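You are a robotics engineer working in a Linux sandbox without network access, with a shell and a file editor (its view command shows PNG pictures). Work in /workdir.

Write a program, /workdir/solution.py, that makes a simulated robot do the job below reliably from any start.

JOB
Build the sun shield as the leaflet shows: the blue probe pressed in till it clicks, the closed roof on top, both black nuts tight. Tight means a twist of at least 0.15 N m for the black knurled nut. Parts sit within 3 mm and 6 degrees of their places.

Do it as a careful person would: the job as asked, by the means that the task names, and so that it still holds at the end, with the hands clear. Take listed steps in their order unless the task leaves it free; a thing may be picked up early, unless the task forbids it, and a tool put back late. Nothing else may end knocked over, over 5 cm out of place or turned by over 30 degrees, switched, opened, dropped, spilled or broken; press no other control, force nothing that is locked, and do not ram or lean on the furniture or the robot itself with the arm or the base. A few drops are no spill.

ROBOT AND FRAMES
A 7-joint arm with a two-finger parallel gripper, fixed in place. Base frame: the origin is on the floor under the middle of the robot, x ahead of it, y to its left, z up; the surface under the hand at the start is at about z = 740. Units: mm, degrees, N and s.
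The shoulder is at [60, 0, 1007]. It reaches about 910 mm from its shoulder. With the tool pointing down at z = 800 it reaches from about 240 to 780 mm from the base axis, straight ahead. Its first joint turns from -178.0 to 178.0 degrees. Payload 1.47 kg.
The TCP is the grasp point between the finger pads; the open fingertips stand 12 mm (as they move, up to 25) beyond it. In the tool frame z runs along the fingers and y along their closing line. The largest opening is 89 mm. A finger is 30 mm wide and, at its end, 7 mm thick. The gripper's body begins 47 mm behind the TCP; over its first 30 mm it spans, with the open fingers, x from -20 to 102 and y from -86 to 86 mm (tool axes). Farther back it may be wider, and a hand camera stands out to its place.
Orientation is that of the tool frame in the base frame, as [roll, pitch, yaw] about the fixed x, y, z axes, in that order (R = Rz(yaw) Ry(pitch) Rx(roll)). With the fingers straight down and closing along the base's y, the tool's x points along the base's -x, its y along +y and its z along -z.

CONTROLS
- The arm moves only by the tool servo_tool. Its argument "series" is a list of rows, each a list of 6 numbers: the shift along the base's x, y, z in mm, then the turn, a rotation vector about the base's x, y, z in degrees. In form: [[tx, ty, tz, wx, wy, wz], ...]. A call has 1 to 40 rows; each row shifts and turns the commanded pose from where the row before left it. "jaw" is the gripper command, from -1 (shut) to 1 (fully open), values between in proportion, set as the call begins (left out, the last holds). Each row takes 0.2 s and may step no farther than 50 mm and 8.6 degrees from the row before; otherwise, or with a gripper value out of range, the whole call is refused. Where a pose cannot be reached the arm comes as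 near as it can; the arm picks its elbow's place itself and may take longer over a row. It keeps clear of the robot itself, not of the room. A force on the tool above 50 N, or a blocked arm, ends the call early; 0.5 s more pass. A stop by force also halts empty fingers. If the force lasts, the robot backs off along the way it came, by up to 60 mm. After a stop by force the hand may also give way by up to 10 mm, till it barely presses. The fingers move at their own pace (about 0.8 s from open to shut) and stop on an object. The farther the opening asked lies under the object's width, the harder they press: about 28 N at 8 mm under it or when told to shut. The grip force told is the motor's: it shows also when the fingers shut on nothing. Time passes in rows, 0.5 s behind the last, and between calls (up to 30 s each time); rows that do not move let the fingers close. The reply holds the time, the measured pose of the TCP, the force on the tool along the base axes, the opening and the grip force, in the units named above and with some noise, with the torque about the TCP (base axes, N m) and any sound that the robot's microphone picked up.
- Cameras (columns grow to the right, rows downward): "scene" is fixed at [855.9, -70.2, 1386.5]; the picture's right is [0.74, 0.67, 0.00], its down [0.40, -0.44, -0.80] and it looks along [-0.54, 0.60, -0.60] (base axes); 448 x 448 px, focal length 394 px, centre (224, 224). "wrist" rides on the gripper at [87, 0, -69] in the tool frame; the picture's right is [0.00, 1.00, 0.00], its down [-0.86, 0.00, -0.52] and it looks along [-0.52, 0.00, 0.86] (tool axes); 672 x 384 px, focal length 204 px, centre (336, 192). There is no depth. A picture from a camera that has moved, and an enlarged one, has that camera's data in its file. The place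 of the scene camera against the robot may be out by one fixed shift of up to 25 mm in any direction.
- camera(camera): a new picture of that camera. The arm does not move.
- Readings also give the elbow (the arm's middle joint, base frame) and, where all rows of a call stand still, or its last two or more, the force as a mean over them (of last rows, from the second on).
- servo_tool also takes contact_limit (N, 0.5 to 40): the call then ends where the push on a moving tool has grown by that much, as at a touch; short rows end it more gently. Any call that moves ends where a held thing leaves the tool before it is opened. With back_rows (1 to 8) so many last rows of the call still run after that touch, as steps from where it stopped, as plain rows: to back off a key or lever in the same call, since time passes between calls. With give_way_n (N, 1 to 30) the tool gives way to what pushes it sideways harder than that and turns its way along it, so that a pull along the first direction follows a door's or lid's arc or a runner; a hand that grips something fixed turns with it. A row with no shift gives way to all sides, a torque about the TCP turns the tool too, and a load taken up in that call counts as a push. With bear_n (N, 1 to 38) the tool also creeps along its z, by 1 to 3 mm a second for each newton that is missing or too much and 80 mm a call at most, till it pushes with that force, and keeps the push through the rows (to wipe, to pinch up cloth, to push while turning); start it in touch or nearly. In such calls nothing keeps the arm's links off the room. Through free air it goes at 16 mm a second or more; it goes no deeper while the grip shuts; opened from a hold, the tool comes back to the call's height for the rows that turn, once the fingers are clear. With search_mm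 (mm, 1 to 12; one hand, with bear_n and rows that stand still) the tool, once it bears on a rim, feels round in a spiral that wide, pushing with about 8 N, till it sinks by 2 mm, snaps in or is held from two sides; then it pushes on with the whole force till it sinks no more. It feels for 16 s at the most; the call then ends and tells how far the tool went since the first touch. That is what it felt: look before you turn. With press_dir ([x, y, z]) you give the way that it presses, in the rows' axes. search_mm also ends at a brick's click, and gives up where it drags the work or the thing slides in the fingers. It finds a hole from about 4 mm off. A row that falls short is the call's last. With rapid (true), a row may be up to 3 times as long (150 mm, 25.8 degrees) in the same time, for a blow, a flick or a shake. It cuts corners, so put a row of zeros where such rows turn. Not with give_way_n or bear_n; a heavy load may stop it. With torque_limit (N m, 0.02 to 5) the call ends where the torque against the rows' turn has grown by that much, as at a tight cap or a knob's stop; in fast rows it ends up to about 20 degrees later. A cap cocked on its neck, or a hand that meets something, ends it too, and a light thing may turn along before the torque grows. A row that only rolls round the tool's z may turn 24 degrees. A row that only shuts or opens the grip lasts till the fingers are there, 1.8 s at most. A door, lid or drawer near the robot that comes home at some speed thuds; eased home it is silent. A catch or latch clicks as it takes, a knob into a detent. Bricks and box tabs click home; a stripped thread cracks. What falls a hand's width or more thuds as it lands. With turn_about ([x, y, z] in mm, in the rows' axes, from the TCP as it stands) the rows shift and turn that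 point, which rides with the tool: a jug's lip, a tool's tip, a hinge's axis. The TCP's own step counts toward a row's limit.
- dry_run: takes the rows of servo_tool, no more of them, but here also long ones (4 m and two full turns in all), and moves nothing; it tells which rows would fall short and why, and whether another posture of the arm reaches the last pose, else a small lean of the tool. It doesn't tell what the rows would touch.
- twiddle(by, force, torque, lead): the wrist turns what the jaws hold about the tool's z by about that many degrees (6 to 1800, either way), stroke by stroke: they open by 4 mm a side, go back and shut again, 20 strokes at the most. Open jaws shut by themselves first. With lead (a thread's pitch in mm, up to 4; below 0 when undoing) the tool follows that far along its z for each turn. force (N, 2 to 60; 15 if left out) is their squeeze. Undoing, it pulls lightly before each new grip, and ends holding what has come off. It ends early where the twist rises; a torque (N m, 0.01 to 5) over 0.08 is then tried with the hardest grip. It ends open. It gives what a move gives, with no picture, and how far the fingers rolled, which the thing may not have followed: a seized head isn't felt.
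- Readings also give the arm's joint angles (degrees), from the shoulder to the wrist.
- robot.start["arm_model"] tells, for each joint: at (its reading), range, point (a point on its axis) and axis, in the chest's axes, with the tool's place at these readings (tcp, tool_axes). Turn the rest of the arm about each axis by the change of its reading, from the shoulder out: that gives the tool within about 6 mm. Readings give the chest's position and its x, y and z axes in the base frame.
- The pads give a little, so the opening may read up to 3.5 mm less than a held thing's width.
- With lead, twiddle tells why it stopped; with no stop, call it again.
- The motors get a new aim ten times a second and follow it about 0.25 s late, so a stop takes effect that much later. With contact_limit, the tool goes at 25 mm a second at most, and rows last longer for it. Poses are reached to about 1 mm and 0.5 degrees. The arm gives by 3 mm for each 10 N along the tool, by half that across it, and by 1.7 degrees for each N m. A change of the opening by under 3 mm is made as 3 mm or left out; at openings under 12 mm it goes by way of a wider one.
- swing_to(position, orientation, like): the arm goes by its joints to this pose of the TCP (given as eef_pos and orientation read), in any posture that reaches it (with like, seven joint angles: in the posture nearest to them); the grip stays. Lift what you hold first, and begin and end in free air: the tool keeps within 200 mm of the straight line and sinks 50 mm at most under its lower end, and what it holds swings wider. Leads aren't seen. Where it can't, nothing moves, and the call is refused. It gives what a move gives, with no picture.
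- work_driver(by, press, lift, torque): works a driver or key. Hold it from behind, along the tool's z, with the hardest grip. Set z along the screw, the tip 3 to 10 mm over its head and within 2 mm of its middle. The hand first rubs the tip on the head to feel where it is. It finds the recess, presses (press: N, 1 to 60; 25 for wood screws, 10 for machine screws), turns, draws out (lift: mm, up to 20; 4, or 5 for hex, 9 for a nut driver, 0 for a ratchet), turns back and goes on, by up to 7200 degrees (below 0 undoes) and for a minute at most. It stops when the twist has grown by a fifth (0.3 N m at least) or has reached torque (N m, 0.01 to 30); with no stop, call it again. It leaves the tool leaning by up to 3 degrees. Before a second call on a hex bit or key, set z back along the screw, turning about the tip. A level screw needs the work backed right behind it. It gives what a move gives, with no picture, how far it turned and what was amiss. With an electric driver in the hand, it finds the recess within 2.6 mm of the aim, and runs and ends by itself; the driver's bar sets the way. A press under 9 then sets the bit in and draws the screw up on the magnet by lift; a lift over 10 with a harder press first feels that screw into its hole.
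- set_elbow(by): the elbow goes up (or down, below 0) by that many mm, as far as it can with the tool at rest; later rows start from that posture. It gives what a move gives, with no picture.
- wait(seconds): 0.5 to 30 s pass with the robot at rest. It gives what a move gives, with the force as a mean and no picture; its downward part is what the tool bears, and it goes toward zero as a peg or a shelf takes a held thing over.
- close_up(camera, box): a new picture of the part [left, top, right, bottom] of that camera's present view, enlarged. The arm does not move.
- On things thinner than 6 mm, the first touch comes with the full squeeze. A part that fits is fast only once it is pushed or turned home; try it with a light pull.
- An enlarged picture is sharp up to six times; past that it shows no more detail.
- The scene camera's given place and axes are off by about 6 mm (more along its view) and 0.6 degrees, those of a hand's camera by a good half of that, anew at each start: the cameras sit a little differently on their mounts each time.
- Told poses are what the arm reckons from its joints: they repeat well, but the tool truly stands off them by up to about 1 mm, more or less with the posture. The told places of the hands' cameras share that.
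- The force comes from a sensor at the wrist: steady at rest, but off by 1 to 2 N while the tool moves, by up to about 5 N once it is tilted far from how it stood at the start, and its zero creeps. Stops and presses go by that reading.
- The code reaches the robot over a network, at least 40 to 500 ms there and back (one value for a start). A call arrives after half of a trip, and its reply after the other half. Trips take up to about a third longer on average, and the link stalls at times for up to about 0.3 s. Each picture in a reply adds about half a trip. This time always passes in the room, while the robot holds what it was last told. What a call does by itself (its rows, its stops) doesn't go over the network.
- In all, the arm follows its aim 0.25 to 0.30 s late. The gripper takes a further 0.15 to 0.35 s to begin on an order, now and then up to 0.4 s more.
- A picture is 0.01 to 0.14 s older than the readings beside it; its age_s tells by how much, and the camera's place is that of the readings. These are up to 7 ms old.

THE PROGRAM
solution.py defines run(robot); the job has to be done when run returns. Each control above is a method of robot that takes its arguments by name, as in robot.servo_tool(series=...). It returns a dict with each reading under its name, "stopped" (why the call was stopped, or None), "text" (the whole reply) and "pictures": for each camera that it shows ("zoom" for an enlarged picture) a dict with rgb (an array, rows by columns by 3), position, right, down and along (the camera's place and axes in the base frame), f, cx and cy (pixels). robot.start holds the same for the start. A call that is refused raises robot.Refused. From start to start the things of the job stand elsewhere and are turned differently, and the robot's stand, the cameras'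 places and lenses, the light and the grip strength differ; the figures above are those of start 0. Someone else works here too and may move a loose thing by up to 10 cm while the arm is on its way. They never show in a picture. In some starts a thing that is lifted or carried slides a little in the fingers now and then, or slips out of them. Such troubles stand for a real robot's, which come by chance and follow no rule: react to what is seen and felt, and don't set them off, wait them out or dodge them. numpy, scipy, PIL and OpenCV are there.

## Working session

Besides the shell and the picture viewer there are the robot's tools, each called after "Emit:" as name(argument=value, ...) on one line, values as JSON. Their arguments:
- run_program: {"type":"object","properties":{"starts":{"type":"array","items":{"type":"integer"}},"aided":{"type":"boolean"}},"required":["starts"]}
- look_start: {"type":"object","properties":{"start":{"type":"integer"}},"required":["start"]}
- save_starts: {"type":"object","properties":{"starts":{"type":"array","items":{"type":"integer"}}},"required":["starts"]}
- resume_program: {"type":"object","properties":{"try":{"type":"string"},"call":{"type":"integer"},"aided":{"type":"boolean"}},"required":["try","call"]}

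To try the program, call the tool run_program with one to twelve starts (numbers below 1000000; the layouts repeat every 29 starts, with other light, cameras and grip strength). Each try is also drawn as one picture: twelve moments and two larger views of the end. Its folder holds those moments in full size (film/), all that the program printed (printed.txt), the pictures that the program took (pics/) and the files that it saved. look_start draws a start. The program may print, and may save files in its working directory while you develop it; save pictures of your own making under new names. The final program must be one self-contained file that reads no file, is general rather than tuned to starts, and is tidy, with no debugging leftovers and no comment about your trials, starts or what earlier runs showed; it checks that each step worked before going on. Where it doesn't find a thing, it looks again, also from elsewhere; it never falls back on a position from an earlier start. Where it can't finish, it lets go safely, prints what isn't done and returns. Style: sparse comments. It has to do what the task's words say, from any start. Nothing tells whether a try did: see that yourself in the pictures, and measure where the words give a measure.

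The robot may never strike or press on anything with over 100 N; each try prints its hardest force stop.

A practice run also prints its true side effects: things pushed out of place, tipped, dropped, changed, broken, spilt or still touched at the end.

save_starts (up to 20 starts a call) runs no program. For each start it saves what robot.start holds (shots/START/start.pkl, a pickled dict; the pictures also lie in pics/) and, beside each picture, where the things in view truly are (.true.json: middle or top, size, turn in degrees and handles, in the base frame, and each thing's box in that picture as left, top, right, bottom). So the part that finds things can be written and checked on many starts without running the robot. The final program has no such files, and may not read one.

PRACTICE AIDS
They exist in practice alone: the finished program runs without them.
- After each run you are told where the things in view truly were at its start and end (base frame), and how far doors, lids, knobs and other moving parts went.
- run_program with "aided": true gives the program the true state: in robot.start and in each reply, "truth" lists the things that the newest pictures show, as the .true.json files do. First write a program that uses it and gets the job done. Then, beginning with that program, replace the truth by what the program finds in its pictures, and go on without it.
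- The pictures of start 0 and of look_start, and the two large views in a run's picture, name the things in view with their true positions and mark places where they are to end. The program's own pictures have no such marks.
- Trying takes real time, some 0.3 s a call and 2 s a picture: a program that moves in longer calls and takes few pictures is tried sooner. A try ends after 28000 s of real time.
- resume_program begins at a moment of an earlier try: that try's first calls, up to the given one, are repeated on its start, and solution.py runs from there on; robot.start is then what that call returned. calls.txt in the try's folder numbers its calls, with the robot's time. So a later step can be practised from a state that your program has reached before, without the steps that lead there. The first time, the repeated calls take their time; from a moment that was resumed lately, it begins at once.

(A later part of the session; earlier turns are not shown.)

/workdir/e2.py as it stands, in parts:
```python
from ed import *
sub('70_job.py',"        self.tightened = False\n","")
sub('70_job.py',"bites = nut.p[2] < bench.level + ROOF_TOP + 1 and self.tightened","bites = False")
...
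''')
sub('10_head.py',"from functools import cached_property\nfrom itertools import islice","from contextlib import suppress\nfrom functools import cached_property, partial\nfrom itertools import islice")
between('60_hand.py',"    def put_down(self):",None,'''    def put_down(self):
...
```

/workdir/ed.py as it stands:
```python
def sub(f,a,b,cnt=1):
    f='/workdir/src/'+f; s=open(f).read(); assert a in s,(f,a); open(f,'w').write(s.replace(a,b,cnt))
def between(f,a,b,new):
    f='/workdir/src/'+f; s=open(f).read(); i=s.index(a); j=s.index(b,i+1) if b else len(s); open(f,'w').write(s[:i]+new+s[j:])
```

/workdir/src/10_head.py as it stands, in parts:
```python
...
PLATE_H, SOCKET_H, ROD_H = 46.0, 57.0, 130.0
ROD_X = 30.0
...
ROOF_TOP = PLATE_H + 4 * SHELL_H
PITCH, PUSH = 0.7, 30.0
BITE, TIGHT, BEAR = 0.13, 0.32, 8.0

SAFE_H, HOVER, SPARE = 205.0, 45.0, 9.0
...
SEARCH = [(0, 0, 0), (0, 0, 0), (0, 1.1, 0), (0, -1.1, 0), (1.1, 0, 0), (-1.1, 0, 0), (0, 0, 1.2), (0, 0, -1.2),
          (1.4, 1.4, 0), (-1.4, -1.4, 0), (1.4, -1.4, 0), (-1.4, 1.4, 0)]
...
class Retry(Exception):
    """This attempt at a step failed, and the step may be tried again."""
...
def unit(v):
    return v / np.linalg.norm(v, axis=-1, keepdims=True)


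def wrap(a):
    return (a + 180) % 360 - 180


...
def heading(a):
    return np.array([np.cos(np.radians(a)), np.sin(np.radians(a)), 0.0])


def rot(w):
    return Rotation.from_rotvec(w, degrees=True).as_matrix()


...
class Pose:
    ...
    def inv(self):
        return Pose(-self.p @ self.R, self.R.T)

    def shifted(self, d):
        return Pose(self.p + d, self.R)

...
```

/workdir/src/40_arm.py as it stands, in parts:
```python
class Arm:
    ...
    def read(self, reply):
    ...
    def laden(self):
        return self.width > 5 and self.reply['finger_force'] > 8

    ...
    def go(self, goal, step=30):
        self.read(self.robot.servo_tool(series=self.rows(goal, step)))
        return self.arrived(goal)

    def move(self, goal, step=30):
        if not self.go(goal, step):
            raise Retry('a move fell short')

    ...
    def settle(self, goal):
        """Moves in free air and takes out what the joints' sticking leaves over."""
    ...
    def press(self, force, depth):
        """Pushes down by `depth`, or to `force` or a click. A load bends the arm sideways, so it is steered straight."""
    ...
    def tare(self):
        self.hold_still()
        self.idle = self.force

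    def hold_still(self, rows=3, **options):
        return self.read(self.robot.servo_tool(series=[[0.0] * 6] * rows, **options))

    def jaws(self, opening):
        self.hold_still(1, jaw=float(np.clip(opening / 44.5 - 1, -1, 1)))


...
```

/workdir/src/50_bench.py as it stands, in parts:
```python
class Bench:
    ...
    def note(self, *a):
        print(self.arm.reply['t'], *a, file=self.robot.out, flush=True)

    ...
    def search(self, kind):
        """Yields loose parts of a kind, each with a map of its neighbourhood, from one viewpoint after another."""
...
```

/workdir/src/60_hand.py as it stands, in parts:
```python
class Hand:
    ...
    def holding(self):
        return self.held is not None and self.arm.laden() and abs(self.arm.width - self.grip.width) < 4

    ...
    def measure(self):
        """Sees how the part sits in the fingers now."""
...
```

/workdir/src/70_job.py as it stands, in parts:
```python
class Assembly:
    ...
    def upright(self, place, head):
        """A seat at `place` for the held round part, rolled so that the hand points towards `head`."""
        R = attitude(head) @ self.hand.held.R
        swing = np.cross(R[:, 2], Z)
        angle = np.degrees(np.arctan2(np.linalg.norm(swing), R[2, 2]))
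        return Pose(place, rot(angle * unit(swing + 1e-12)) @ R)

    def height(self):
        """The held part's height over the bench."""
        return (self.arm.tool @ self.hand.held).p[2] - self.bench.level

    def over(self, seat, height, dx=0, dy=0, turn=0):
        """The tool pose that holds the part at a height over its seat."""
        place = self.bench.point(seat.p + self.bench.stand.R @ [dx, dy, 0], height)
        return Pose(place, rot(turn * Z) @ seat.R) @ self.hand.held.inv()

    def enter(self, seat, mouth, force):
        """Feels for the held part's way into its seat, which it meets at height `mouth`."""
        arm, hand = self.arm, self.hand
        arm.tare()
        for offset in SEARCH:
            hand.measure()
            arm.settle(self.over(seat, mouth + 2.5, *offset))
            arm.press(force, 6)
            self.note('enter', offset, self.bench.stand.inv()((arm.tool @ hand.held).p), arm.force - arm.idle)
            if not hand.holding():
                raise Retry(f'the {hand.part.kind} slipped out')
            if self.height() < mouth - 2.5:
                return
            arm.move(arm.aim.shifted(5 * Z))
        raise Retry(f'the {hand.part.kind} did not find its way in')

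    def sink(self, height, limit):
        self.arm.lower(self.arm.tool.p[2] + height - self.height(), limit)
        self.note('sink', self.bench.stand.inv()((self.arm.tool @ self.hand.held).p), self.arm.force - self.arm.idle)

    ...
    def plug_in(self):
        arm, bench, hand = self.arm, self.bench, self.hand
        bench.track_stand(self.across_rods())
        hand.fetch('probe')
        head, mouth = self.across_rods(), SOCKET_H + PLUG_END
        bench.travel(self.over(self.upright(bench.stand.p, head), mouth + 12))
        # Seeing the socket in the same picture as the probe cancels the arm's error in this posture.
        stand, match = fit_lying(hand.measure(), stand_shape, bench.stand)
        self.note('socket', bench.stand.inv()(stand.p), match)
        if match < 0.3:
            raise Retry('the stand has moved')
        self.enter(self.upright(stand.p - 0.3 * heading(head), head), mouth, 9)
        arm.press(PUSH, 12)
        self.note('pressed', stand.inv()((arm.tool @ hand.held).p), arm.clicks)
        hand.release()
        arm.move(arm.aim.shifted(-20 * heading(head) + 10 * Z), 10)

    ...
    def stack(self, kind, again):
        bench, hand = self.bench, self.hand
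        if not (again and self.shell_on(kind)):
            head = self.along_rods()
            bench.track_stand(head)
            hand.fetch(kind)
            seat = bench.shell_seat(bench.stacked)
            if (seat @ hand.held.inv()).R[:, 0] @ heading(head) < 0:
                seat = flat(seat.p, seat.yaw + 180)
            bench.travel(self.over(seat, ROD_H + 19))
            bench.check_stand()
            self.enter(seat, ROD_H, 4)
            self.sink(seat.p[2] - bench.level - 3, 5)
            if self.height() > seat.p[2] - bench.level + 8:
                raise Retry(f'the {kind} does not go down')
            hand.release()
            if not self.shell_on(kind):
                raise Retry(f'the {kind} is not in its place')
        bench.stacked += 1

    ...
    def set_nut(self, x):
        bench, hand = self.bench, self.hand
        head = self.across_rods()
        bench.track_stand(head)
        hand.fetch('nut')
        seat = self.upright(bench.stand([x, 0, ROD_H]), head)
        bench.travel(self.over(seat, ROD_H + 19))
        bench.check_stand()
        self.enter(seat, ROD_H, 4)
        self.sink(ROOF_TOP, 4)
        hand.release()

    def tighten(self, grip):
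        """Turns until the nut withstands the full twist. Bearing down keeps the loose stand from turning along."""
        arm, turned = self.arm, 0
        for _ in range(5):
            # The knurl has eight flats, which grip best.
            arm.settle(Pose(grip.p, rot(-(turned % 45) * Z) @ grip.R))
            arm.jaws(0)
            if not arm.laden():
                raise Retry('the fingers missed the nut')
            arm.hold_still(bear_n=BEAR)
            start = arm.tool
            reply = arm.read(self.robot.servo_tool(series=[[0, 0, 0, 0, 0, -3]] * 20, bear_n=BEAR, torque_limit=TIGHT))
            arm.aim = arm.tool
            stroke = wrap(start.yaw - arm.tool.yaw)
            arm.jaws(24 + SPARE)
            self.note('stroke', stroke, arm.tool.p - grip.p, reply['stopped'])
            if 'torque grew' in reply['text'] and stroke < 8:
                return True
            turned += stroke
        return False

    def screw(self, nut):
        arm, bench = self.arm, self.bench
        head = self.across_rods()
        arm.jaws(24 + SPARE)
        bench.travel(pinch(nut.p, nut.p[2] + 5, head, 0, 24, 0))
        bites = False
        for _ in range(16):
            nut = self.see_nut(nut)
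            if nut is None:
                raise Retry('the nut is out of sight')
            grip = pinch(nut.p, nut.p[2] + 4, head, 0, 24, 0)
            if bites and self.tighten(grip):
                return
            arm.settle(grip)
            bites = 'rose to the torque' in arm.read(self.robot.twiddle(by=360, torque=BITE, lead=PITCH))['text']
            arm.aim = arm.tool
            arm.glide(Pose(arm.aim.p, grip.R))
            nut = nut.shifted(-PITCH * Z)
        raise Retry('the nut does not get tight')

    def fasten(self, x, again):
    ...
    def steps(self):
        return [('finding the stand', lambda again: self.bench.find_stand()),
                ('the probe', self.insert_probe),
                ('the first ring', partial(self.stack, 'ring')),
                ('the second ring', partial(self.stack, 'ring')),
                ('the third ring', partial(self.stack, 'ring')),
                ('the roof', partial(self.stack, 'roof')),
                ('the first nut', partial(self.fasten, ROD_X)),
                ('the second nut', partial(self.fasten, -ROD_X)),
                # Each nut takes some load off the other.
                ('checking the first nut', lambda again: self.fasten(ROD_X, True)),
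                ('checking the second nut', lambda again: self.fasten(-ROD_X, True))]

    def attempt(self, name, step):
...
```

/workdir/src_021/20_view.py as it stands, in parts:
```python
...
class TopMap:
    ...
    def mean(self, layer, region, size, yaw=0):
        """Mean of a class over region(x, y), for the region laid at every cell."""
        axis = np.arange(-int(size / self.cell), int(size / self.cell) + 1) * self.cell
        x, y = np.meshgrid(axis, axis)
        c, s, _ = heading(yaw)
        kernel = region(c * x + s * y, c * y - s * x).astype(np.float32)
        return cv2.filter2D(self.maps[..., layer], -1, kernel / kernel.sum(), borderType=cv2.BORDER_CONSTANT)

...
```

View /workdir/pics/a.png

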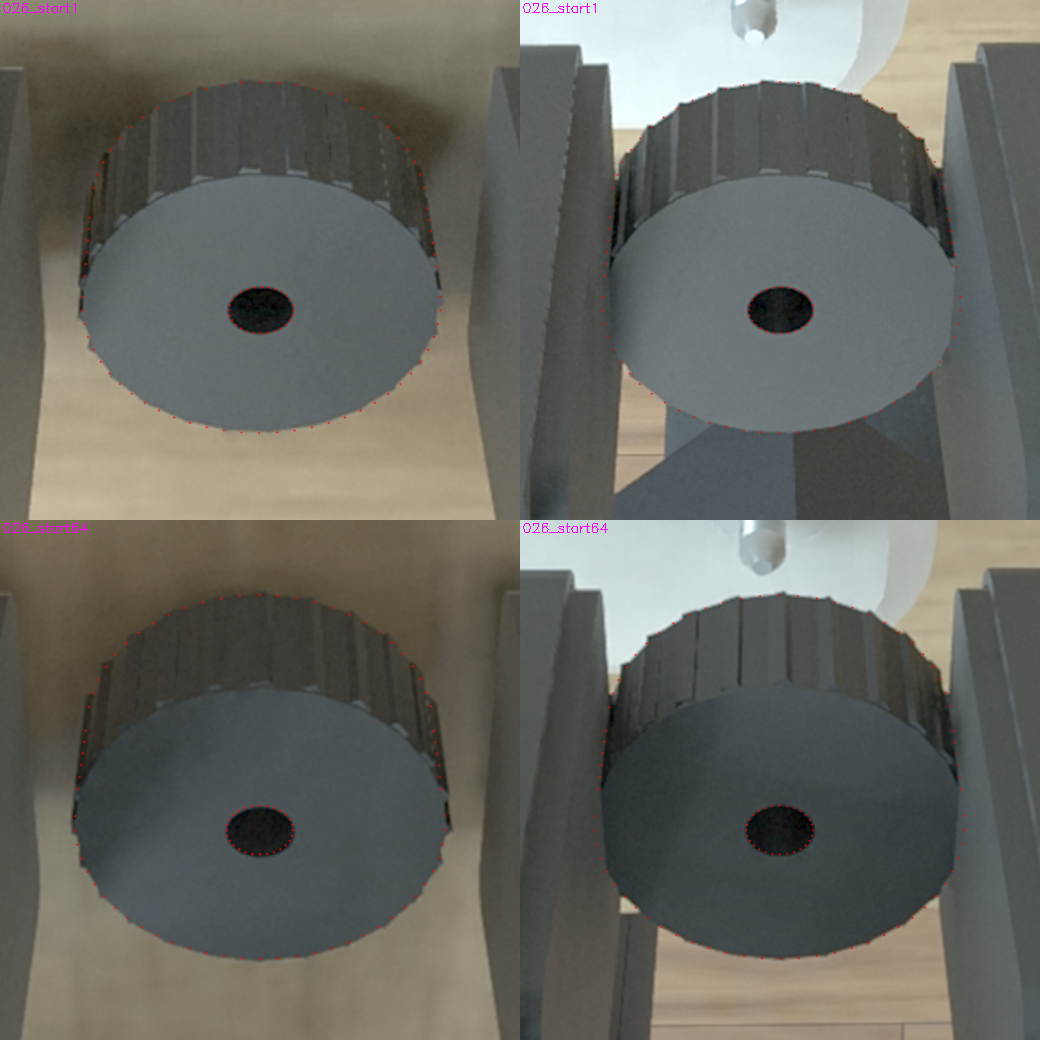

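```bash
cd /workdir && cat > t_reg.py <<'EOF'
import re,glob,numpy as np
np.set_printoptions(precision=2,suppress=True,linewidth=200)
rows={'nut':[],'ring':[]}
for d in sorted(glob.glob('runs/02[016]_*')):
    lines=[l for l in open(d+('/trace.txt' if '026' in d else '/printed.txt')) if 'servo' not in l and 'pic' not in l]
    kind=None; seq=[]
    for l in lines:
        m=re.search(r' grip (\w+)',l)
        if m: kind=m.group(1).replace('roof','ring'); seq=[]
        a=[np.array(v.split(),float) for v in re.findall(r'\[([^\],]*)\]',l)] if re.search(' (held|sink|enter) ',l) else None
        if ' held ' in l: seq.append((a[0] if '026' in d else a[0]-a[1][:3],a[1]))
        if ' sink ' in l and len(seq)==1 and kind in rows: rows[kind].append((d[5:],*seq[0],a[0],a[1]))
ray=np.array([-87,0,103.]); ray/=np.linalg.norm(ray); perp=np.array([ray[2],0,-ray[0]])
R=[r for r in rows['nut'] if r[3][2]<124.5]
A=np.array([[r[2][:3]@ray,r[2][:3]@perp,r[2][4],1] for r in R]); y=np.array([r[3][1]-0.15*r[4][1]*-1 for r in R]); z=np.array([r[3][2] for r in R]); xx=np.array([r[3][0]-30*np.sign(r[3][0]) for r in R])
print(len(R),'mean',A.mean(0),'std',A.std(0))
for n,t in (('y',y),('z',z),('x',xx)):
    c=np.linalg.lstsq(A,t,rcond=None)[0]; print(n,t.mean().round(2),t.std().round(2),c,(t-A@c).std().round(2))
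print(np.sort(A[:,2]))
EOF
python3 t_reg.py
```

```text
56 mean [ 0.78 -0.21  0.14  1.  ] std [0.62 0.54 1.06 0.  ]
y -0.45 0.66 [-0.17  0.45 -0.1  -0.21] 0.57
z 121.62 0.52 [ -0.23  -0.27   0.14 121.72] 0.5
x -0.03 0.58 [-0.35 -0.1   0.23  0.19] 0.52
[-1.47 -1.27 -1.08 -1.05 -0.98 -0.86 -0.85 -0.57 -0.54 -0.54 -0.53 -0.39 -0.37 -0.32 -0.3  -0.28 -0.2  -0.15 -0.14 -0.07 -0.06 -0.02 -0.01  0.01  0.01  0.01  0.04  0.04  0.07  0.09  0.13  0.13  0.14
  0.16  0.2   0.21  0.26  0.26  0.26  0.26  0.29  0.31  0.31  0.36  0.42  0.44  0.54  0.55  0.55  0.56  0.56  0.57  0.68  2.21  4.36  5.1 ]
```

```bash
cd /workdir && awk '/^31[0-9] /,/^32[0-6] /' runs/026_start64/trace.txt | sed -n 1,22p | cut -c1-300
```

```text
310 638.0 twidd screw<fasten<attempt {'by': 360, 'torque': 0.13, 'lead': 0.7} [511.3, 294.7, 887.3] [179.9, 0.0, -135.5] F [0.1, -0.19, 0.3] [0.04, 0.01, 0.0] w 35.2 0.1 [ 56  19 -25 108  10  55 162] ['fingers rolled: 360.0', 'strokes: 3']
311 641.5 servo go<<genexpr><glide  [511.6, 295.8, 887.1] [179.7, -0.2, -45.6] F [0.0, -0.3, 0.2] [0.05, -0.02, 0.0] w 35.2 0.2 [ 44  18 -11 107   4  55  76] 
312 644.9 servo go<<genexpr><glide  [511.4, 295.7, 886.8] [179.7, 0.2, 44.3] F [0.1, -0.4, 0.3] [0.07, -0.01, 0.0] w 35.2 0.0 [ 32  18   1 108  -1  55 -10] 
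313    pic 82 close<see_nut<screw
644.9 nut [ 30.06  -0.26 117.64] [ 0.11 -0.12  0.  ] 0.96
314 646.6 servo go<move<settle  [511.8, 294.3, 887.0] [179.7, 0.2, 44.2] F [0.1, -0.2, 0.3] [0.04, -0.02, 0.0] w 35.2 0.1 [ 32  18   1 108  -1  55 -10] 
315 661.5 twidd screw<fasten<attempt {'by': 360, 'torque': 0.13, 'lead': 0.7} [511.0, 294.8, 886.8] [179.8, 0.2, 61.3] F [0.04, -0.24, 0.23] [0.04, -0.04, 0.0] w 35.2 0.1 [ 29  18   5 108  -2  55 -27] ['fingers rolled: 39.0', 'strokes: 2', 'stopped: the twist at the wrist rose to the torque asked fo
316 663.1 servo go<<genexpr><glide  [510.9, 294.9, 886.6] [179.9, 0.2, 44.1] F [-0.1, -0.3, 0.4] [0.05, -0.05, -0.01] w 35.2 0.0 [ 31  18   3 108  -1  55 -10] 
317    pic 83 close<see_nut<screw
663.1 nut [ 30.2   -0.36 117.59] [ 0.1  -0.08  0.  ] 0.95
318 664.6 servo go<move<settle  [511.2, 293.8, 886.8] [179.9, 0.2, 44.2] F [0.0, -0.3, 0.4] [0.04, -0.04, 0.0] w 35.2 0.0 [ 31  18   3 108  -1  55 -10] 
319 666.1 servo hold_still<jaws<tighten {'jaw': -1.0} [510.8, 294.3, 886.9] [179.9, 0.2, 44.3] F [-0.58, 0.21, 0.65] [0.04, -0.01, 0.02] w 24.8 27.9 [ 31  18   3 108  -1  55 -10] 
320 667.5 servo hold_still<tighten<screw {'bear_n': 8.0} [511.0, 294.6, 886.9] [179.9, 0.3, 44.3] F [-5.39, -1.8, 7.57] [-0.04, 0.13, 0.04] w 24.8 28.1 [ 31  18   3 108  -1  55 -10] 
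```

```bash
cd /workdir && grep -A14 "^320 667.5" runs/026_start64/trace.txt | cut -c1-300; grep -B3 -A3 "stroke [456]" runs/026_start69/trace.txt | grep "tighten" | cut -c1-220 | tail -24
```

```text
320 667.5 servo hold_still<tighten<screw {'bear_n': 8.0} [511.0, 294.6, 886.9] [179.9, 0.3, 44.3] F [-5.39, -1.8, 7.57] [-0.04, 0.13, 0.04] w 24.8 28.1 [ 31  18   3 108  -1  55 -10] 
321 674.0 servo tighten<screw<fasten {'bear_n': 8.0, 'torque_limit': 0.32} [512.6, 295.3, 885.3] [-179.7, -0.3, -15.3] F [-1.5, 0.1, 8.0] [0.24, 0.02, 0.13] w 23.2 27.9 [ 37  18  -4 108   2  54  47] 
322 676.2 servo hold_still<jaws<tighten {'jaw': -0.26} [512.7, 295.2, 885.3] [-179.7, -0.2, -15.5] F [-0.12, 0.01, 0.3] [0.05, -0.02, -0.01] w 33.2 0.0 [ 37  18  -4 108   2  54  47] 
676.2 stroke 59.599999999999994 [ 1.29  1.09 -1.91] None
323 678.5 servo go<move<settle  [509.8, 292.5, 881.1] [179.7, 0.3, 29.2] F [0.3, -0.2, 0.2] [0.03, 0.03, -0.01] w 33.2 0.1 [ 31  18   2 108  -1  54   5] 
324 680.1 servo go<rise<travel  [509.5, 292.7, 940.8] [179.7, 0.2, 29.2] F [0.0, -0.5, 0.6] [0.06, -0.03, -0.01] w 33.2 0.0 [ 31  14   2 104  -1  62   4] 
325 681.6 swing swing<travel<view_stand  [435.3, 262.2, 963.8] [-180.0, -3.9, 44.6] F [-0.3, -0.4, 0.5] [0.06, -0.06, -0.01] w 33.2 0.1 [ 31  -5   4 124   1  57 -11] 
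326    pic 84 close<view_stand<track_stand
681.6 track [-1.33  1.8   0.  ] 0.18958885407428738 1.0
681.6    top [  0.49   0.1  100.  ] -3.3397131416824095 0.7272727272727273
327 683.8 swing swing<travel<nut_on  [531.6, 313.4, 951.2] [-180.0, 0.3, 41.5] F [-0.3, -0.4, 0.1] [0.05, -0.07, 0.0] w 33.2 0.0 [34 19  0 94  0 66 -8] 
328    pic 85 close<see_nut<nut_on
683.8 nut [ 29.68   0.03 117.44] [ 0.04 -0.07 -0.  ] 0.98
329 685.4 servo hold_still<jaws<screw {'jaw': -0.26} [531.7, 313.5, 951.6] [179.9, 0.1, 41.5] F [0.04, -0.37, 0.48] [0.05, -0.02, -0.01] w 33.2 0.0 [34 19  0 94  0 66 -8] 
330 686.6 swing swing<travel<screw  [511.1, 295.8, 945.5] [179.9, 0.1, 41.5] F [0.1, -0.5, 0.3] [0.06, -0.01, 0.0] w 33.2 0.2 [ 34  14   0 103   0  63  -8] 
426 1097.3 servo hold_still<tighten<screw {'bear_n': 8.0} [397.9, 409.6, 887.7] [179.7, -0.2, 24.2] F [-1.71, -3.7, 8.07] [-0.05, 0.08, 0.08] w 23.2 28.1 [ 34  17  19 110  -7  54  31] 
427 1103.9 servo tighten<screw<fasten {'bear_n': 8.0, 'torque_limit': 0.32} [397.8, 409.8, 882.8] [-179.8, 0.1, -35.2] F [-0.9, -2.0, 7.3] [-0.05, 0.12, 0.34] w 23.6 27.4 [ 40  17  11 110  -4  53  88] 
428 1105.9 servo hold_still<jaws<tighten {'jaw': -0.26} [397.7, 409.8, 882.7] [-179.9, 0.1, -35.3] F [0.84, -0.2, -0.07] [0.06, 0.09, -0.03] w 32.4 0.2 [ 40  17  11 110  -4  53  88] 
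434 1115.3 servo hold_still<tighten<screw {'bear_n': 8.0} [397.2, 410.5, 887.5] [179.9, -0.4, 9.3] F [-1.93, -0.06, 7.32] [0.17, 0.15, 0.12] w 24.0 28.1 [ 35  17  17 110  -6  54  46] 
435 1120.0 servo tighten<screw<fasten {'bear_n': 8.0, 'torque_limit': 0.32} [398.4, 409.0, 883.2] [-179.8, -0.1, -34.4] F [0.9, -0.1, 0.6] [-0.01, 0.27, -0.09] w 23.2 28.2 [ 40  17  11 110  -4  53  88] ['stopped in row 1
436 1121.8 servo hold_still<jaws<tighten {'jaw': -0.26} [398.4, 409.0, 883.2] [-179.9, -0.1, -34.3] F [0.72, -0.53, -0.27] [0.08, 0.08, -0.02] w 33.2 0.1 [ 40  17  11 110  -4  53  88] 
438 1126.0 servo hold_still<jaws<tighten {'jaw': -1.0} [397.0, 410.3, 887.6] [-179.8, -0.3, 11.6] F [0.45, 0.88, -0.59] [0.17, 0.06, 0.02] w 23.2 28.0 [ 35  17  17 110  -6  54  43] 
439 1127.6 servo hold_still<tighten<screw {'bear_n': 8.0} [397.0, 410.4, 887.5] [179.9, -0.2, 11.5] F [-3.48, -1.78, 7.32] [0.18, 0.18, 0.05] w 23.2 28.3 [ 35  17  17 110  -6  54  44] 
440 1133.8 servo tighten<screw<fasten {'bear_n': 8.0, 'torque_limit': 0.32} [398.7, 408.7, 882.2] [179.9, -0.1, -48.1] F [-0.1, -2.1, 5.6] [0.09, 0.08, 0.28] w 24.4 28.0 [ 42  17   9 110  -3  53 101] 
441 1135.8 servo hold_still<jaws<tighten {'jaw': -0.26} [398.6, 408.6, 882.1] [179.9, -0.1, -48.4] F [0.31, -0.51, -0.51] [0.11, 0.05, -0.02] w 33.2 0.1 [ 42  17   9 110  -3  53 101] 
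451 1162.2 servo hold_still<tighten<screw {'bear_n': 8.0} [396.2, 411.3, 886.7] [-180.0, 0.0, 45.5] F [-3.1, -1.7, 6.9] [0.07, 0.2, 0.07] w 24.0 28.0 [ 31  18  22 110  -8  54  11] 
452 1166.7 servo tighten<screw<fasten {'bear_n': 8.0, 'torque_limit': 0.32} [398.7, 411.4, 882.8] [-179.9, -0.3, 4.4] F [-0.8, -0.5, 0.5] [-0.02, 0.09, -0.09] w 23.2 27.9 [ 36  17  16 110  -6  53  50] ['stopped in row 16
453 1168.3 servo hold_still<jaws<tighten {'jaw': -0.26} [398.6, 411.4, 882.8] [-179.9, -0.3, 4.5] F [0.39, -0.15, -0.59] [0.06, 0.07, -0.04] w 33.2 0.0 [ 36  18  16 110  -6  53  50] 
455 1171.1 servo hold_still<jaws<tighten {'jaw': -1.0} [396.3, 411.1, 887.0] [-179.9, 0.2, 4.2] F [0.19, -0.51, -0.14] [0.02, 0.06, 0.08] w 23.6 28.2 [ 36  17  16 110  -6  54  50] 
456 1172.8 servo hold_still<tighten<screw {'bear_n': 8.0} [396.3, 411.1, 887.0] [-179.9, 0.2, 4.2] F [-2.45, -3.9, 7.68] [-0.05, 0.13, 0.14] w 23.6 28.2 [ 36  17  16 110  -6  54  50] 
457 1179.0 servo tighten<screw<fasten {'bear_n': 8.0, 'torque_limit': 0.32} [396.7, 411.3, 881.7] [-179.7, 0.0, -55.3] F [-1.9, -2.1, 7.7] [-0.02, 0.13, 0.23] w 24.4 28.5 [ 43  17   8 110  -3  53 108] 
458 1181.0 servo hold_still<jaws<tighten {'jaw': -0.26} [396.6, 411.2, 881.6] [-179.8, 0.0, -55.4] F [0.4, -0.44, -0.13] [0.08, 0.05, -0.04] w 33.2 0.1 [ 43  17   8 110  -3  53 108] 
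494 1248.3 servo hold_still<tighten<screw {'bear_n': 8.0} [432.0, 365.1, 886.9] [-179.9, -0.1, 37.5] F [-3.41, -3.92, 7.65] [0.06, 0.11, -0.23] w 23.6 28.1 [ 46  15  -1 112   0  53   7] 
495 1250.1 servo tighten<screw<fasten {'bear_n': 8.0, 'torque_limit': 0.32} [433.0, 365.6, 886.5] [-180.0, 0.0, 31.2] F [0.1, -0.7, -0.6] [0.05, -0.03, -0.2] w 23.2 28.1 [ 46  15  -2 112   1  53  13] ['stopped in row 4: 
496 1251.7 servo hold_still<jaws<tighten {'jaw': -0.26} [433.0, 365.6, 886.5] [-180.0, 0.0, 31.6] F [0.19, -0.65, -0.68] [0.1, 0.03, -0.04] w 33.2 0.2 [ 46  15  -2 112   0  53  12] 
517 1291.0 servo hold_still<tighten<screw {'bear_n': 8.0} [396.0, 413.1, 887.3] [-179.9, -0.2, 38.1] F [-2.9, -1.04, 7.17] [0.04, 0.11, 0.11] w 24.0 27.6 [ 51  16   0 110   0  54  13] 
518 1295.4 servo tighten<screw<fasten {'bear_n': 8.0, 'torque_limit': 0.32} [398.4, 412.7, 883.4] [-179.9, -0.3, -1.9] F [0.2, 1.2, -0.5] [0.01, 0.08, -0.05] w 23.2 27.7 [ 55  17  -4 110   1  53  52] ['stopped in row 15:
519 1296.7 servo hold_still<jaws<tighten {'jaw': -0.26} [398.3, 412.6, 883.4] [-179.9, -0.4, -1.8] F [-0.18, -0.57, -0.69] [0.12, -0.01, -0.03] w 33.2 0.0 [ 55  17  -4 110   1  53  52] 
522 1300.8 servo hold_still<jaws<tighten {'jaw': -1.0} [396.3, 412.8, 886.7] [-179.9, 0.1, -1.8] F [0.14, -0.45, -0.41] [0.17, -0.07, 0.01] w 23.2 27.6 [ 55  17  -4 109   2  54  51] 
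```

```bash
cd /workdir && cat > e3.py <<'EOF'
from ed import *
sub('10_head.py',"0.13, 0.32, 8.0","0.13, 0.28, 8.0")
between('70_job.py',"    def enter(self","    def sink",'''    def enter(self, seat, mouth, force, depth):
        """Feels for the held part's way into its seat, which it meets at height `mouth`."""
        arm, hand = self.arm, self.hand
        arm.tare()
        for offset in np.array(SEARCH, float):
            for _ in range(3):
                hand.measure()
                arm.settle(self.over(seat, mouth + 2.5, *offset))
                arm.press(force, depth + 3.5)
                self.note('enter', offset, self.bench.stand.inv()((arm.tool @ hand.held).p), arm.force - arm.idle)
                if not hand.holding():
                    raise Retry(f'the {hand.part.kind} slipped out')
                if self.height() < mouth - depth:
                    return
                side = (arm.force - arm.idle) @ self.bench.stand.R * [1, 1, 0]
                arm.move(self.over(seat, mouth + 3, *offset))
                if np.linalg.norm(side) < 1.5:
                    break
                offset = offset + 0.8 * unit(side)
        raise Retry(f'the {hand.part.kind} did not find its way in')

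''')
sub('70_job.py',"head), head), mouth, 9)","head), head), mouth, 9, 2.5)")
sub('70_job.py',"self.enter(seat, ROD_H, 4)","self.enter(seat, ROD_H, 4, 2.5)")
sub('70_job.py',"self.enter(seat, ROD_H, 4)","self.enter(seat, ROD_H, 4, 4.5)")
sub('70_job.py',"seat = self.upright(bench.stand([x, 0, ROD_H]), head)","seat = self.upright(bench.stand([x, 0, ROD_H]) - 0.4 * heading(head), head)")
sub('70_job.py',"""        self.sink(ROOF_TOP, 4)
""","""        self.sink(ROOF_TOP, 4)
        hand.measure()
        if self.height() > ROD_H - 3.5 or np.linalg.norm(((self.arm.tool @ hand.held).p - seat.p)[:2]) > 4:
            raise Retry('the nut does not go on')
""")
between('70_job.py',"    def tighten(self","    def screw",'''    def tighten(self, grip):
        """Turns until the nut withstands the full twist. Bearing down keeps the loose stand from turning along."""
        arm, turned = self.arm, 0
        for _ in range(5):
            # The knurl has eight flats, which grip best.
            arm.settle(Pose(grip.p, rot(-(turned % 45) * Z) @ grip.R))
            arm.tare()
            zero = arm.reply['wrist_torque'][2]
            arm.jaws(0)
            if not arm.laden():
                raise Retry('the fingers missed the nut')
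            twist = arm.hold_still(bear_n=BEAR)['wrist_torque'][2] - zero
            start, side = arm.tool, (arm.force - arm.idle)[:2]
            rows = [[*(0.15 * side).tolist(), 0, 0, 0, 0]] + [[0, 0, 0, 0, 0, -3]] * 20
            reply = arm.read(self.robot.servo_tool(series=rows, bear_n=BEAR, torque_limit=max(TIGHT - twist, 0.15)))
            stroke = wrap(start.yaw - arm.tool.yaw)
            self.note('stroke', stroke, twist, arm.tool.p - grip.p, reply['stopped'])
            arm.jaws(24 + SPARE)
            arm.go(arm.aim.shifted(4 * Z))
            arm.aim = arm.tool
            if 'torque grew' in reply['text'] and stroke < 8:
                return True
            turned += stroke - 2
        return False

''')
sub('70_job.py',""",
                # Each nut takes some load off the other.
                ('checking the first nut', lambda again: self.fasten(ROD_X, True)),
                ('checking the second nut', lambda again: self.fasten(-ROD_X, True))]""","]")
EOF
python3 e3.py; sh mk.sh
```

```text
(no output)
```

Emit:
run_program(starts=[66,59,61,65,87,88,89,90,91,92,93,94], aided=true)

```text
start 66: the program ran to its end; ended at 1180 s after 481 calls; force stops 0; side effects: none; picture: runs/027_start66/film.png
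truly, at the start (base frame, mm): white louvre ring middle [283.0, 480.0, 749.0], turned -78.0 degrees; white louvre ring middle [584.0, 545.0, 749.0], turned 169.0 degrees; white louvre ring middle [331.0, 658.0, 749.0], turned 89.0 degrees; white shield roof middle [541.0, 407.0, 749.0], turned 157.0 degrees; blue air probe middle [644.0, 403.0, 747.0], turned -71.0 degrees; black knurled nut middle [552.0, 633.0, 747.0], turned -87.0 degrees; black knurled nut middle [561.0, 302.0, 747.0], turned 7.0 degrees; wooden probe holder middle [468.0, 331.0, 747.0], turned -45.0 degrees; shield stand middle [454.0, 494.0, 805.0], turned -45.0 degrees
truly, at the end (base frame, mm): white louvre ring middle [453.0, 494.0, 795.0], turned -45.0 degrees; white louvre ring middle [453.0, 494.0, 831.0], turned -44.0 degrees; white louvre ring middle [454.0, 494.0, 813.0], turned 136.0 degrees; white shield roof middle [453.0, 494.0, 849.0], turned -44.0 degrees; black knurled nut middle [475.0, 472.0, 865.0], turned -141.0 degrees; black knurled nut middle [432.0, 515.0, 865.0], turned -38.0 degrees; shield stand middle [453.0, 494.0, 805.0], turned -45.0 degrees; wooden probe holder middle [468.0, 331.0, 747.0], turned -45.0 degrees; shield leaflet middle [688.0, 747.0, 873.0], turned -41.0 degrees; scrap tray middle [364.0, 824.0, 754.0], turned -45.0 degrees
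The sun shield is built.

start 59: the program ran to its end; ended at 943 s after 458 calls; force stops 0; side effects: none; picture: runs/027_start59/film.png
truly, at the start (base frame, mm): white louvre ring middle [211.0, 359.0, 749.0], turned -71.0 degrees; white louvre ring middle [292.0, 587.0, 749.0], turned -5.0 degrees; white louvre ring middle [453.0, 534.0, 749.0], turned -106.0 degrees; white shield roof middle [480.0, 380.0, 749.0], turned -175.0 degrees; blue air probe middle [386.0, 338.0, 747.0], turned 167.0 degrees; black knurled nut middle [380.0, 238.0, 747.0], turned 150.0 degrees; black knurled nut middle [440.0, 295.0, 747.0], turned -71.0 degrees; shield stand middle [313.0, 423.0, 805.0], turned -45.0 degrees; wooden probe holder middle [327.0, 260.0, 747.0], turned -45.0 degrees
truly, at the end (base frame, mm): white louvre ring middle [313.0, 423.0, 795.0], turned -45.0 degrees; white louvre ring middle [313.0, 423.0, 813.0], turned 135.0 degrees; white louvre ring middle [313.0, 423.0, 831.0], turned -45.0 degrees; white shield roof middle [313.0, 423.0, 849.0], turned -45.0 degrees; black knurled nut middle [291.0, 444.0, 865.0], turned 119.0 degrees; black knurled nut middle [333.0, 402.0, 865.0], turned -117.0 degrees; shield stand middle [312.0, 423.0, 805.0], turned -45.0 degrees; wooden probe holder middle [327.0, 260.0, 747.0], turned -45.0 degrees; shield leaflet middle [570.0, 688.0, 873.0], turned -48.0 degrees; scrap tray middle [223.0, 753.0, 754.0], turned -45.0 degrees
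Trouble with the third ring: it slipped out of the fingers.
The sun shield is built.

start 61: the program ran to its end; ended at 1012 s after 439 calls; force stops 0; side effects: none; picture: runs/027_start61/film.png
truly, at the start (base frame, mm): white louvre ring middle [265.0, 482.0, 749.0], turned -65.0 degrees; white louvre ring middle [357.0, 550.0, 749.0], turned -41.0 degrees; white louvre ring middle [453.0, 593.0, 749.0], turned 117.0 degrees; white shield roof middle [634.0, 423.0, 749.0], turned -164.0 degrees; blue air probe middle [428.0, 283.0, 747.0], turned 40.0 degrees; black knurled nut middle [387.0, 356.0, 747.0], turned -77.0 degrees; black knurled nut middle [586.0, 538.0, 747.0], turned 85.0 degrees; shield stand middle [454.0, 423.0, 805.0], turned -45.0 degrees; wooden probe holder middle [468.0, 260.0, 747.0], turned -45.0 degrees
truly, at the end (base frame, mm): white louvre ring middle [454.0, 423.0, 831.0], turned -45.0 degrees; white louvre ring middle [454.0, 423.0, 795.0], turned -45.0 degrees; white louvre ring middle [454.0, 423.0, 813.0], turned 135.0 degrees; white shield roof middle [454.0, 423.0, 849.0], turned -45.0 degrees; black knurled nut middle [475.0, 402.0, 865.0], turned 69.0 degrees; black knurled nut middle [432.0, 444.0, 865.0], turned -1.0 degrees; shield stand middle [454.0, 423.0, 805.0], turned -45.0 degrees; wooden probe holder middle [467.0, 262.0, 747.0], turned -45.0 degrees; shield leaflet middle [696.0, 683.0, 873.0], turned -51.0 degrees; scrap tray middle [364.0, 753.0, 754.0], turned -45.0 degrees
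The sun shield is built.

start 65: the program ran to its end; ended at 977 s after 482 calls; force stops 0; side effects: none; picture: runs/027_start65/film.png
truly, at the start (base frame, mm): white louvre ring middle [489.0, 508.0, 749.0], turned 155.0 degrees; white louvre ring middle [192.0, 425.0, 749.0], turned 26.0 degrees; white louvre ring middle [274.0, 515.0, 749.0], turned -50.0 degrees; white shield roof middle [501.0, 363.0, 749.0], turned -40.0 degrees; blue air probe middle [608.0, 403.0, 747.0], turned 8.0 degrees; black knurled nut middle [347.0, 620.0, 747.0], turned 53.0 degrees; black knurled nut middle [524.0, 430.0, 747.0], turned 40.0 degrees; wooden probe holder middle [397.0, 260.0, 747.0], turned -45.0 degrees
truly, at the end (base frame, mm): white louvre ring middle [383.0, 424.0, 795.0], turned -44.0 degrees; white louvre ring middle [383.0, 424.0, 831.0], turned 136.0 degrees; white louvre ring middle [383.0, 424.0, 813.0], turned -44.0 degrees; white shield roof middle [383.0, 424.0, 849.0], turned 136.0 degrees; black knurled nut middle [361.0, 444.0, 865.0], turned -11.0 degrees; black knurled nut middle [404.0, 402.0, 865.0], turned 5.0 degrees; shield stand middle [383.0, 423.0, 805.0], turned -44.0 degrees; wooden probe holder middle [397.0, 260.0, 747.0], turned -45.0 degrees; scrap tray middle [293.0, 753.0, 754.0], turned -45.0 degrees; shield leaflet middle [648.0, 701.0, 873.0], turned -42.0 degrees
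Trouble with the third ring: the ring has moved.
The sun shield is built.

start 87: the program ran to its end; ended at 950 s after 500 calls; force stops 0; side effects: none; picture: runs/027_start87/film.png
truly, at the start (base frame, mm): white louvre ring middle [195.0, 510.0, 749.0], turned 85.0 degrees; white louvre ring middle [402.0, 599.0, 749.0], turned 79.0 degrees; white louvre ring middle [517.0, 552.0, 749.0], turned -158.0 degrees; white shield roof middle [622.0, 389.0, 749.0], turned -67.0 degrees; blue air probe middle [417.0, 307.0, 747.0], turned 98.0 degrees; black knurled nut middle [255.0, 412.0, 747.0], turned -58.0 degrees; black knurled nut middle [504.0, 341.0, 747.0], turned 129.0 degrees; shield stand middle [454.0, 423.0, 805.0], turned -45.0 degrees; wooden probe holder middle [468.0, 260.0, 747.0], turned -45.0 degrees
truly, at the end (base frame, mm): white louvre ring middle [454.0, 423.0, 831.0], turned 135.0 degrees; white louvre ring middle [454.0, 423.0, 813.0], turned 135.0 degrees; white louvre ring middle [454.0, 423.0, 795.0], turned -46.0 degrees; white shield roof middle [454.0, 423.0, 849.0], turned -45.0 degrees; black knurled nut middle [433.0, 444.0, 865.0], turned -117.0 degrees; black knurled nut middle [475.0, 401.0, 865.0], turned 52.0 degrees; shield stand middle [454.0, 423.0, 805.0], turned -46.0 degrees; wooden probe holder middle [468.0, 260.0, 747.0], turned -45.0 degrees; shield leaflet middle [707.0, 684.0, 873.0], turned -42.0 degrees; scrap tray middle [364.0, 753.0, 754.0], turned -45.0 degrees
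Trouble with the first ring: the ring sits badly in the fingers.
The sun shield is built.

start 88: the program ran to its end; ended at 961 s after 472 calls; force stops 0; side effects: none; picture: runs/027_start88/film.png
truly, at the start (base frame, mm): white louvre ring middle [211.0, 359.0, 749.0], turned -71.0 degrees; white louvre ring middle [292.0, 587.0, 749.0], turned -5.0 degrees; white louvre ring middle [453.0, 534.0, 749.0], turned -106.0 degrees; white shield roof middle [480.0, 380.0, 749.0], turned -175.0 degrees; blue air probe middle [386.0, 338.0, 747.0], turned 167.0 degrees; black knurled nut middle [380.0, 238.0, 747.0], turned 150.0 degrees; black knurled nut middle [440.0, 295.0, 747.0], turned -71.0 degrees; shield stand middle [313.0, 423.0, 805.0], turned -45.0 degrees
truly, at the end (base frame, mm): white louvre ring middle [313.0, 423.0, 795.0], turned -44.0 degrees; white louvre ring middle [313.0, 423.0, 813.0], turned 136.0 degrees; white louvre ring middle [313.0, 423.0, 831.0], turned -44.0 degrees; white shield roof middle [313.0, 423.0, 849.0], turned -44.0 degrees; black knurled nut middle [291.0, 444.0, 865.0], turned 140.0 degrees; black knurled nut middle [334.0, 402.0, 865.0], turned -147.0 degrees; shield stand middle [312.0, 423.0, 805.0], turned -44.0 degrees; wooden probe holder middle [327.0, 260.0, 747.0], turned -45.0 degrees; shield leaflet middle [570.0, 688.0, 873.0], turned -48.0 degrees; scrap tray middle [223.0, 753.0, 754.0], turned -45.0 degrees
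Trouble with the probe: the probe has moved.
The sun shield is built.

start 89: the program ran to its end; ended at 974 s after 431 calls; force stops 0; side effects: none; picture: runs/027_start89/film.png
truly, at the start (base frame, mm): white louvre ring middle [140.0, 420.0, 749.0], turned 149.0 degrees; white louvre ring middle [180.0, 601.0, 749.0], turned 70.0 degrees; white louvre ring middle [450.0, 487.0, 749.0], turned 133.0 degrees; white shield roof middle [214.0, 306.0, 749.0], turned 105.0 degrees; blue air probe middle [458.0, 304.0, 747.0], turned 105.0 degrees; black knurled nut middle [224.0, 503.0, 747.0], turned -131.0 degrees; black knurled nut middle [397.0, 223.0, 747.0], turned -155.0 degrees; shield stand middle [313.0, 423.0, 805.0], turned -45.0 degrees; wooden probe holder middle [327.0, 260.0, 747.0], turned -45.0 degrees
truly, at the end (base frame, mm): white louvre ring middle [312.0, 423.0, 813.0], turned 136.0 degrees; white louvre ring middle [312.0, 423.0, 831.0], turned 136.0 degrees; white louvre ring middle [313.0, 423.0, 795.0], turned 136.0 degrees; white shield roof middle [312.0, 423.0, 849.0], turned 136.0 degrees; black knurled nut middle [334.0, 402.0, 865.0], turned 114.0 degrees; black knurled nut middle [291.0, 444.0, 865.0], turned 104.0 degrees; shield stand middle [312.0, 423.0, 805.0], turned -44.0 degrees; wooden probe holder middle [327.0, 260.0, 747.0], turned -45.0 degrees; shield leaflet middle [550.0, 691.0, 873.0], turned -46.0 degrees; scrap tray middle [223.0, 753.0, 754.0], turned -45.0 degrees
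Trouble with the first ring: the ring has moved.
The sun shield is built.

start 90: the program ran to its end; ended at 910 s after 470 calls; force stops 0; side effects: none; picture: runs/027_start90/film.png
truly, at the start (base frame, mm): white louvre ring middle [265.0, 482.0, 749.0], turned -65.0 degrees; white louvre ring middle [357.0, 550.0, 749.0], turned -41.0 degrees; white louvre ring middle [453.0, 593.0, 749.0], turned 117.0 degrees; white shield roof middle [634.0, 423.0, 749.0], turned -164.0 degrees; blue air probe middle [428.0, 283.0, 747.0], turned 40.0 degrees; black knurled nut middle [387.0, 356.0, 747.0], turned -77.0 degrees; black knurled nut middle [586.0, 538.0, 747.0], turned 85.0 degrees; wooden probe holder middle [468.0, 260.0, 747.0], turned -45.0 degrees; shield stand middle [454.0, 423.0, 805.0], turned -45.0 degrees
truly, at the end (base frame, mm): white louvre ring middle [453.0, 423.0, 813.0], turned -46.0 degrees; white louvre ring middle [453.0, 423.0, 831.0], turned -46.0 degrees; white louvre ring middle [453.0, 423.0, 795.0], turned 133.0 degrees; white shield roof middle [453.0, 423.0, 849.0], turned -46.0 degrees; black knurled nut middle [473.0, 401.0, 865.0], turned 74.0 degrees; black knurled nut middle [432.0, 445.0, 865.0], turned 2.0 degrees; shield stand middle [453.0, 423.0, 805.0], turned -47.0 degrees; wooden probe holder middle [466.0, 262.0, 747.0], turned -45.0 degrees; shield leaflet middle [696.0, 683.0, 873.0], turned -51.0 degrees; scrap tray middle [364.0, 753.0, 754.0], turned -45.0 degrees
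Trouble with the first ring: the ring has moved.
The sun shield is built.

start 91: the program ran to its end; ended at 1083 s after 505 calls; force stops 0; side effects: none; picture: runs/027_start91/film.png
truly, at the start (base frame, mm): white louvre ring middle [154.0, 549.0, 749.0], turned 116.0 degrees; white louvre ring middle [282.0, 622.0, 749.0], turned 169.0 degrees; white louvre ring middle [312.0, 385.0, 749.0], turned -136.0 degrees; white shield roof middle [502.0, 590.0, 749.0], turned -134.0 degrees; blue air probe middle [238.0, 509.0, 747.0], turned -120.0 degrees; black knurled nut middle [349.0, 305.0, 747.0], turned 117.0 degrees; black knurled nut middle [475.0, 422.0, 747.0], turned 11.0 degrees; wooden probe holder middle [397.0, 331.0, 747.0], turned -45.0 degrees; shield stand middle [383.0, 494.0, 805.0], turned -45.0 degrees
truly, at the end (base frame, mm): white louvre ring middle [384.0, 494.0, 831.0], turned 135.0 degrees; white louvre ring middle [384.0, 494.0, 813.0], turned -45.0 degrees; white louvre ring middle [384.0, 495.0, 795.0], turned -45.0 degrees; white shield roof middle [384.0, 494.0, 849.0], turned -45.0 degrees; black knurled nut middle [362.0, 515.0, 865.0], turned 73.0 degrees; black knurled nut middle [405.0, 473.0, 865.0], turned 68.0 degrees; shield stand middle [383.0, 494.0, 805.0], turned -45.0 degrees; wooden probe holder middle [397.0, 331.0, 747.0], turned -45.0 degrees; scrap tray middle [293.0, 824.0, 754.0], turned -45.0 degrees; shield leaflet middle [645.0, 769.0, 873.0], turned -43.0 degrees
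Trouble with the first nut: the nut has moved.
The sun shield is built.

start 92: the program ran to its end; ended at 913 s after 455 calls; force stops 0; side effects: none; picture: runs/027_start92/film.png
truly, at the start (base frame, mm): white louvre ring middle [207.0, 510.0, 749.0], turned -42.0 degrees; white louvre ring middle [315.0, 550.0, 749.0], turned 57.0 degrees; white louvre ring middle [307.0, 330.0, 749.0], turned -44.0 degrees; white shield roof middle [479.0, 520.0, 749.0], turned 38.0 degrees; blue air probe middle [547.0, 332.0, 747.0], turned -21.0 degrees; black knurled nut middle [269.0, 433.0, 747.0], turned -58.0 degrees; black knurled nut middle [524.0, 290.0, 747.0], turned 140.0 degrees; shield stand middle [419.0, 387.0, 805.0], turned -45.0 degrees; wooden probe holder middle [433.0, 225.0, 747.0], turned -45.0 degrees
truly, at the end (base frame, mm): white louvre ring middle [417.0, 388.0, 831.0], turned -45.0 degrees; white louvre ring middle [417.0, 388.0, 813.0], turned 135.0 degrees; white louvre ring middle [418.0, 388.0, 795.0], turned -46.0 degrees; white shield roof middle [417.0, 388.0, 849.0], turned 135.0 degrees; black knurled nut middle [396.0, 410.0, 865.0], turned -121.0 degrees; black knurled nut middle [438.0, 367.0, 865.0], turned -87.0 degrees; shield stand middle [417.0, 388.0, 805.0], turned -46.0 degrees; wooden probe holder middle [433.0, 225.0, 747.0], turned -45.0 degrees; shield leaflet middle [665.0, 651.0, 873.0], turned -49.0 degrees; scrap tray middle [329.0, 718.0, 754.0], turned -45.0 degrees
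Trouble with the first nut: the nut has moved.
The sun shield is built.

start 93: the program ran to its end; ended at 925 s after 432 calls; force stops 0; side effects: none; picture: runs/027_start93/film.png
truly, at the start (base frame, mm): white louvre ring middle [395.0, 248.0, 749.0], turned 111.0 degrees; white louvre ring middle [578.0, 457.0, 749.0], turned 139.0 degrees; white louvre ring middle [380.0, 446.0, 749.0], turned -94.0 degrees; white shield roof middle [691.0, 314.0, 749.0], turned 10.0 degrees; blue air probe middle [509.0, 73.0, 747.0], turned -1.0 degrees; black knurled nut middle [342.0, 356.0, 747.0], turned -28.0 degrees; black knurled nut middle [556.0, 222.0, 747.0], turned -61.0 degrees; shield stand middle [489.0, 317.0, 805.0], turned -45.0 degrees; wooden probe holder middle [503.0, 154.0, 747.0], turned -45.0 degrees
truly, at the end (base frame, mm): white louvre ring middle [490.0, 316.0, 795.0], turned -45.0 degrees; white louvre ring middle [490.0, 317.0, 813.0], turned 135.0 degrees; white louvre ring middle [489.0, 317.0, 831.0], turned 135.0 degrees; white shield roof middle [490.0, 317.0, 849.0], turned -45.0 degrees; black knurled nut middle [468.0, 338.0, 865.0], turned -72.0 degrees; black knurled nut middle [510.0, 296.0, 865.0], turned 11.0 degrees; shield stand middle [489.0, 317.0, 805.0], turned -45.0 degrees; wooden probe holder middle [503.0, 154.0, 747.0], turned -45.0 degrees; shield leaflet middle [736.0, 573.0, 873.0], turned -44.0 degrees; scrap tray middle [400.0, 647.0, 754.0], turned -45.0 degrees
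The sun shield is built.

start 94: the program ran to its end; ended at 1005 s after 504 calls; force stops 0; side effects: none; picture: runs/027_start94/film.png
truly, at the start (base frame, mm): white louvre ring middle [489.0, 508.0, 749.0], turned 155.0 degrees; white louvre ring middle [192.0, 425.0, 749.0], turned 26.0 degrees; white louvre ring middle [274.0, 515.0, 749.0], turned -50.0 degrees; white shield roof middle [501.0, 363.0, 749.0], turned -40.0 degrees; blue air probe middle [608.0, 403.0, 747.0], turned 8.0 degrees; black knurled nut middle [347.0, 620.0, 747.0], turned 53.0 degrees; black knurled nut middle [524.0, 430.0, 747.0], turned 40.0 degrees; wooden probe holder middle [397.0, 260.0, 747.0], turned -45.0 degrees; shield stand middle [383.0, 423.0, 805.0], turned -45.0 degrees
truly, at the end (base frame, mm): white louvre ring middle [383.0, 422.0, 795.0], turned -44.0 degrees; white louvre ring middle [383.0, 423.0, 831.0], turned 136.0 degrees; white louvre ring middle [383.0, 423.0, 813.0], turned -44.0 degrees; white shield roof middle [383.0, 422.0, 849.0], turned 136.0 degrees; black knurled nut middle [361.0, 443.0, 865.0], turned -6.0 degrees; black knurled nut middle [404.0, 402.0, 865.0], turned 1.0 degrees; shield stand middle [383.0, 423.0, 805.0], turned -44.0 degrees; wooden probe holder middle [397.0, 260.0, 747.0], turned -45.0 degrees; scrap tray middle [293.0, 753.0, 754.0], turned -45.0 degrees; shield leaflet middle [648.0, 701.0, 873.0], turned -42.0 degrees
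The sun shield is built.
```

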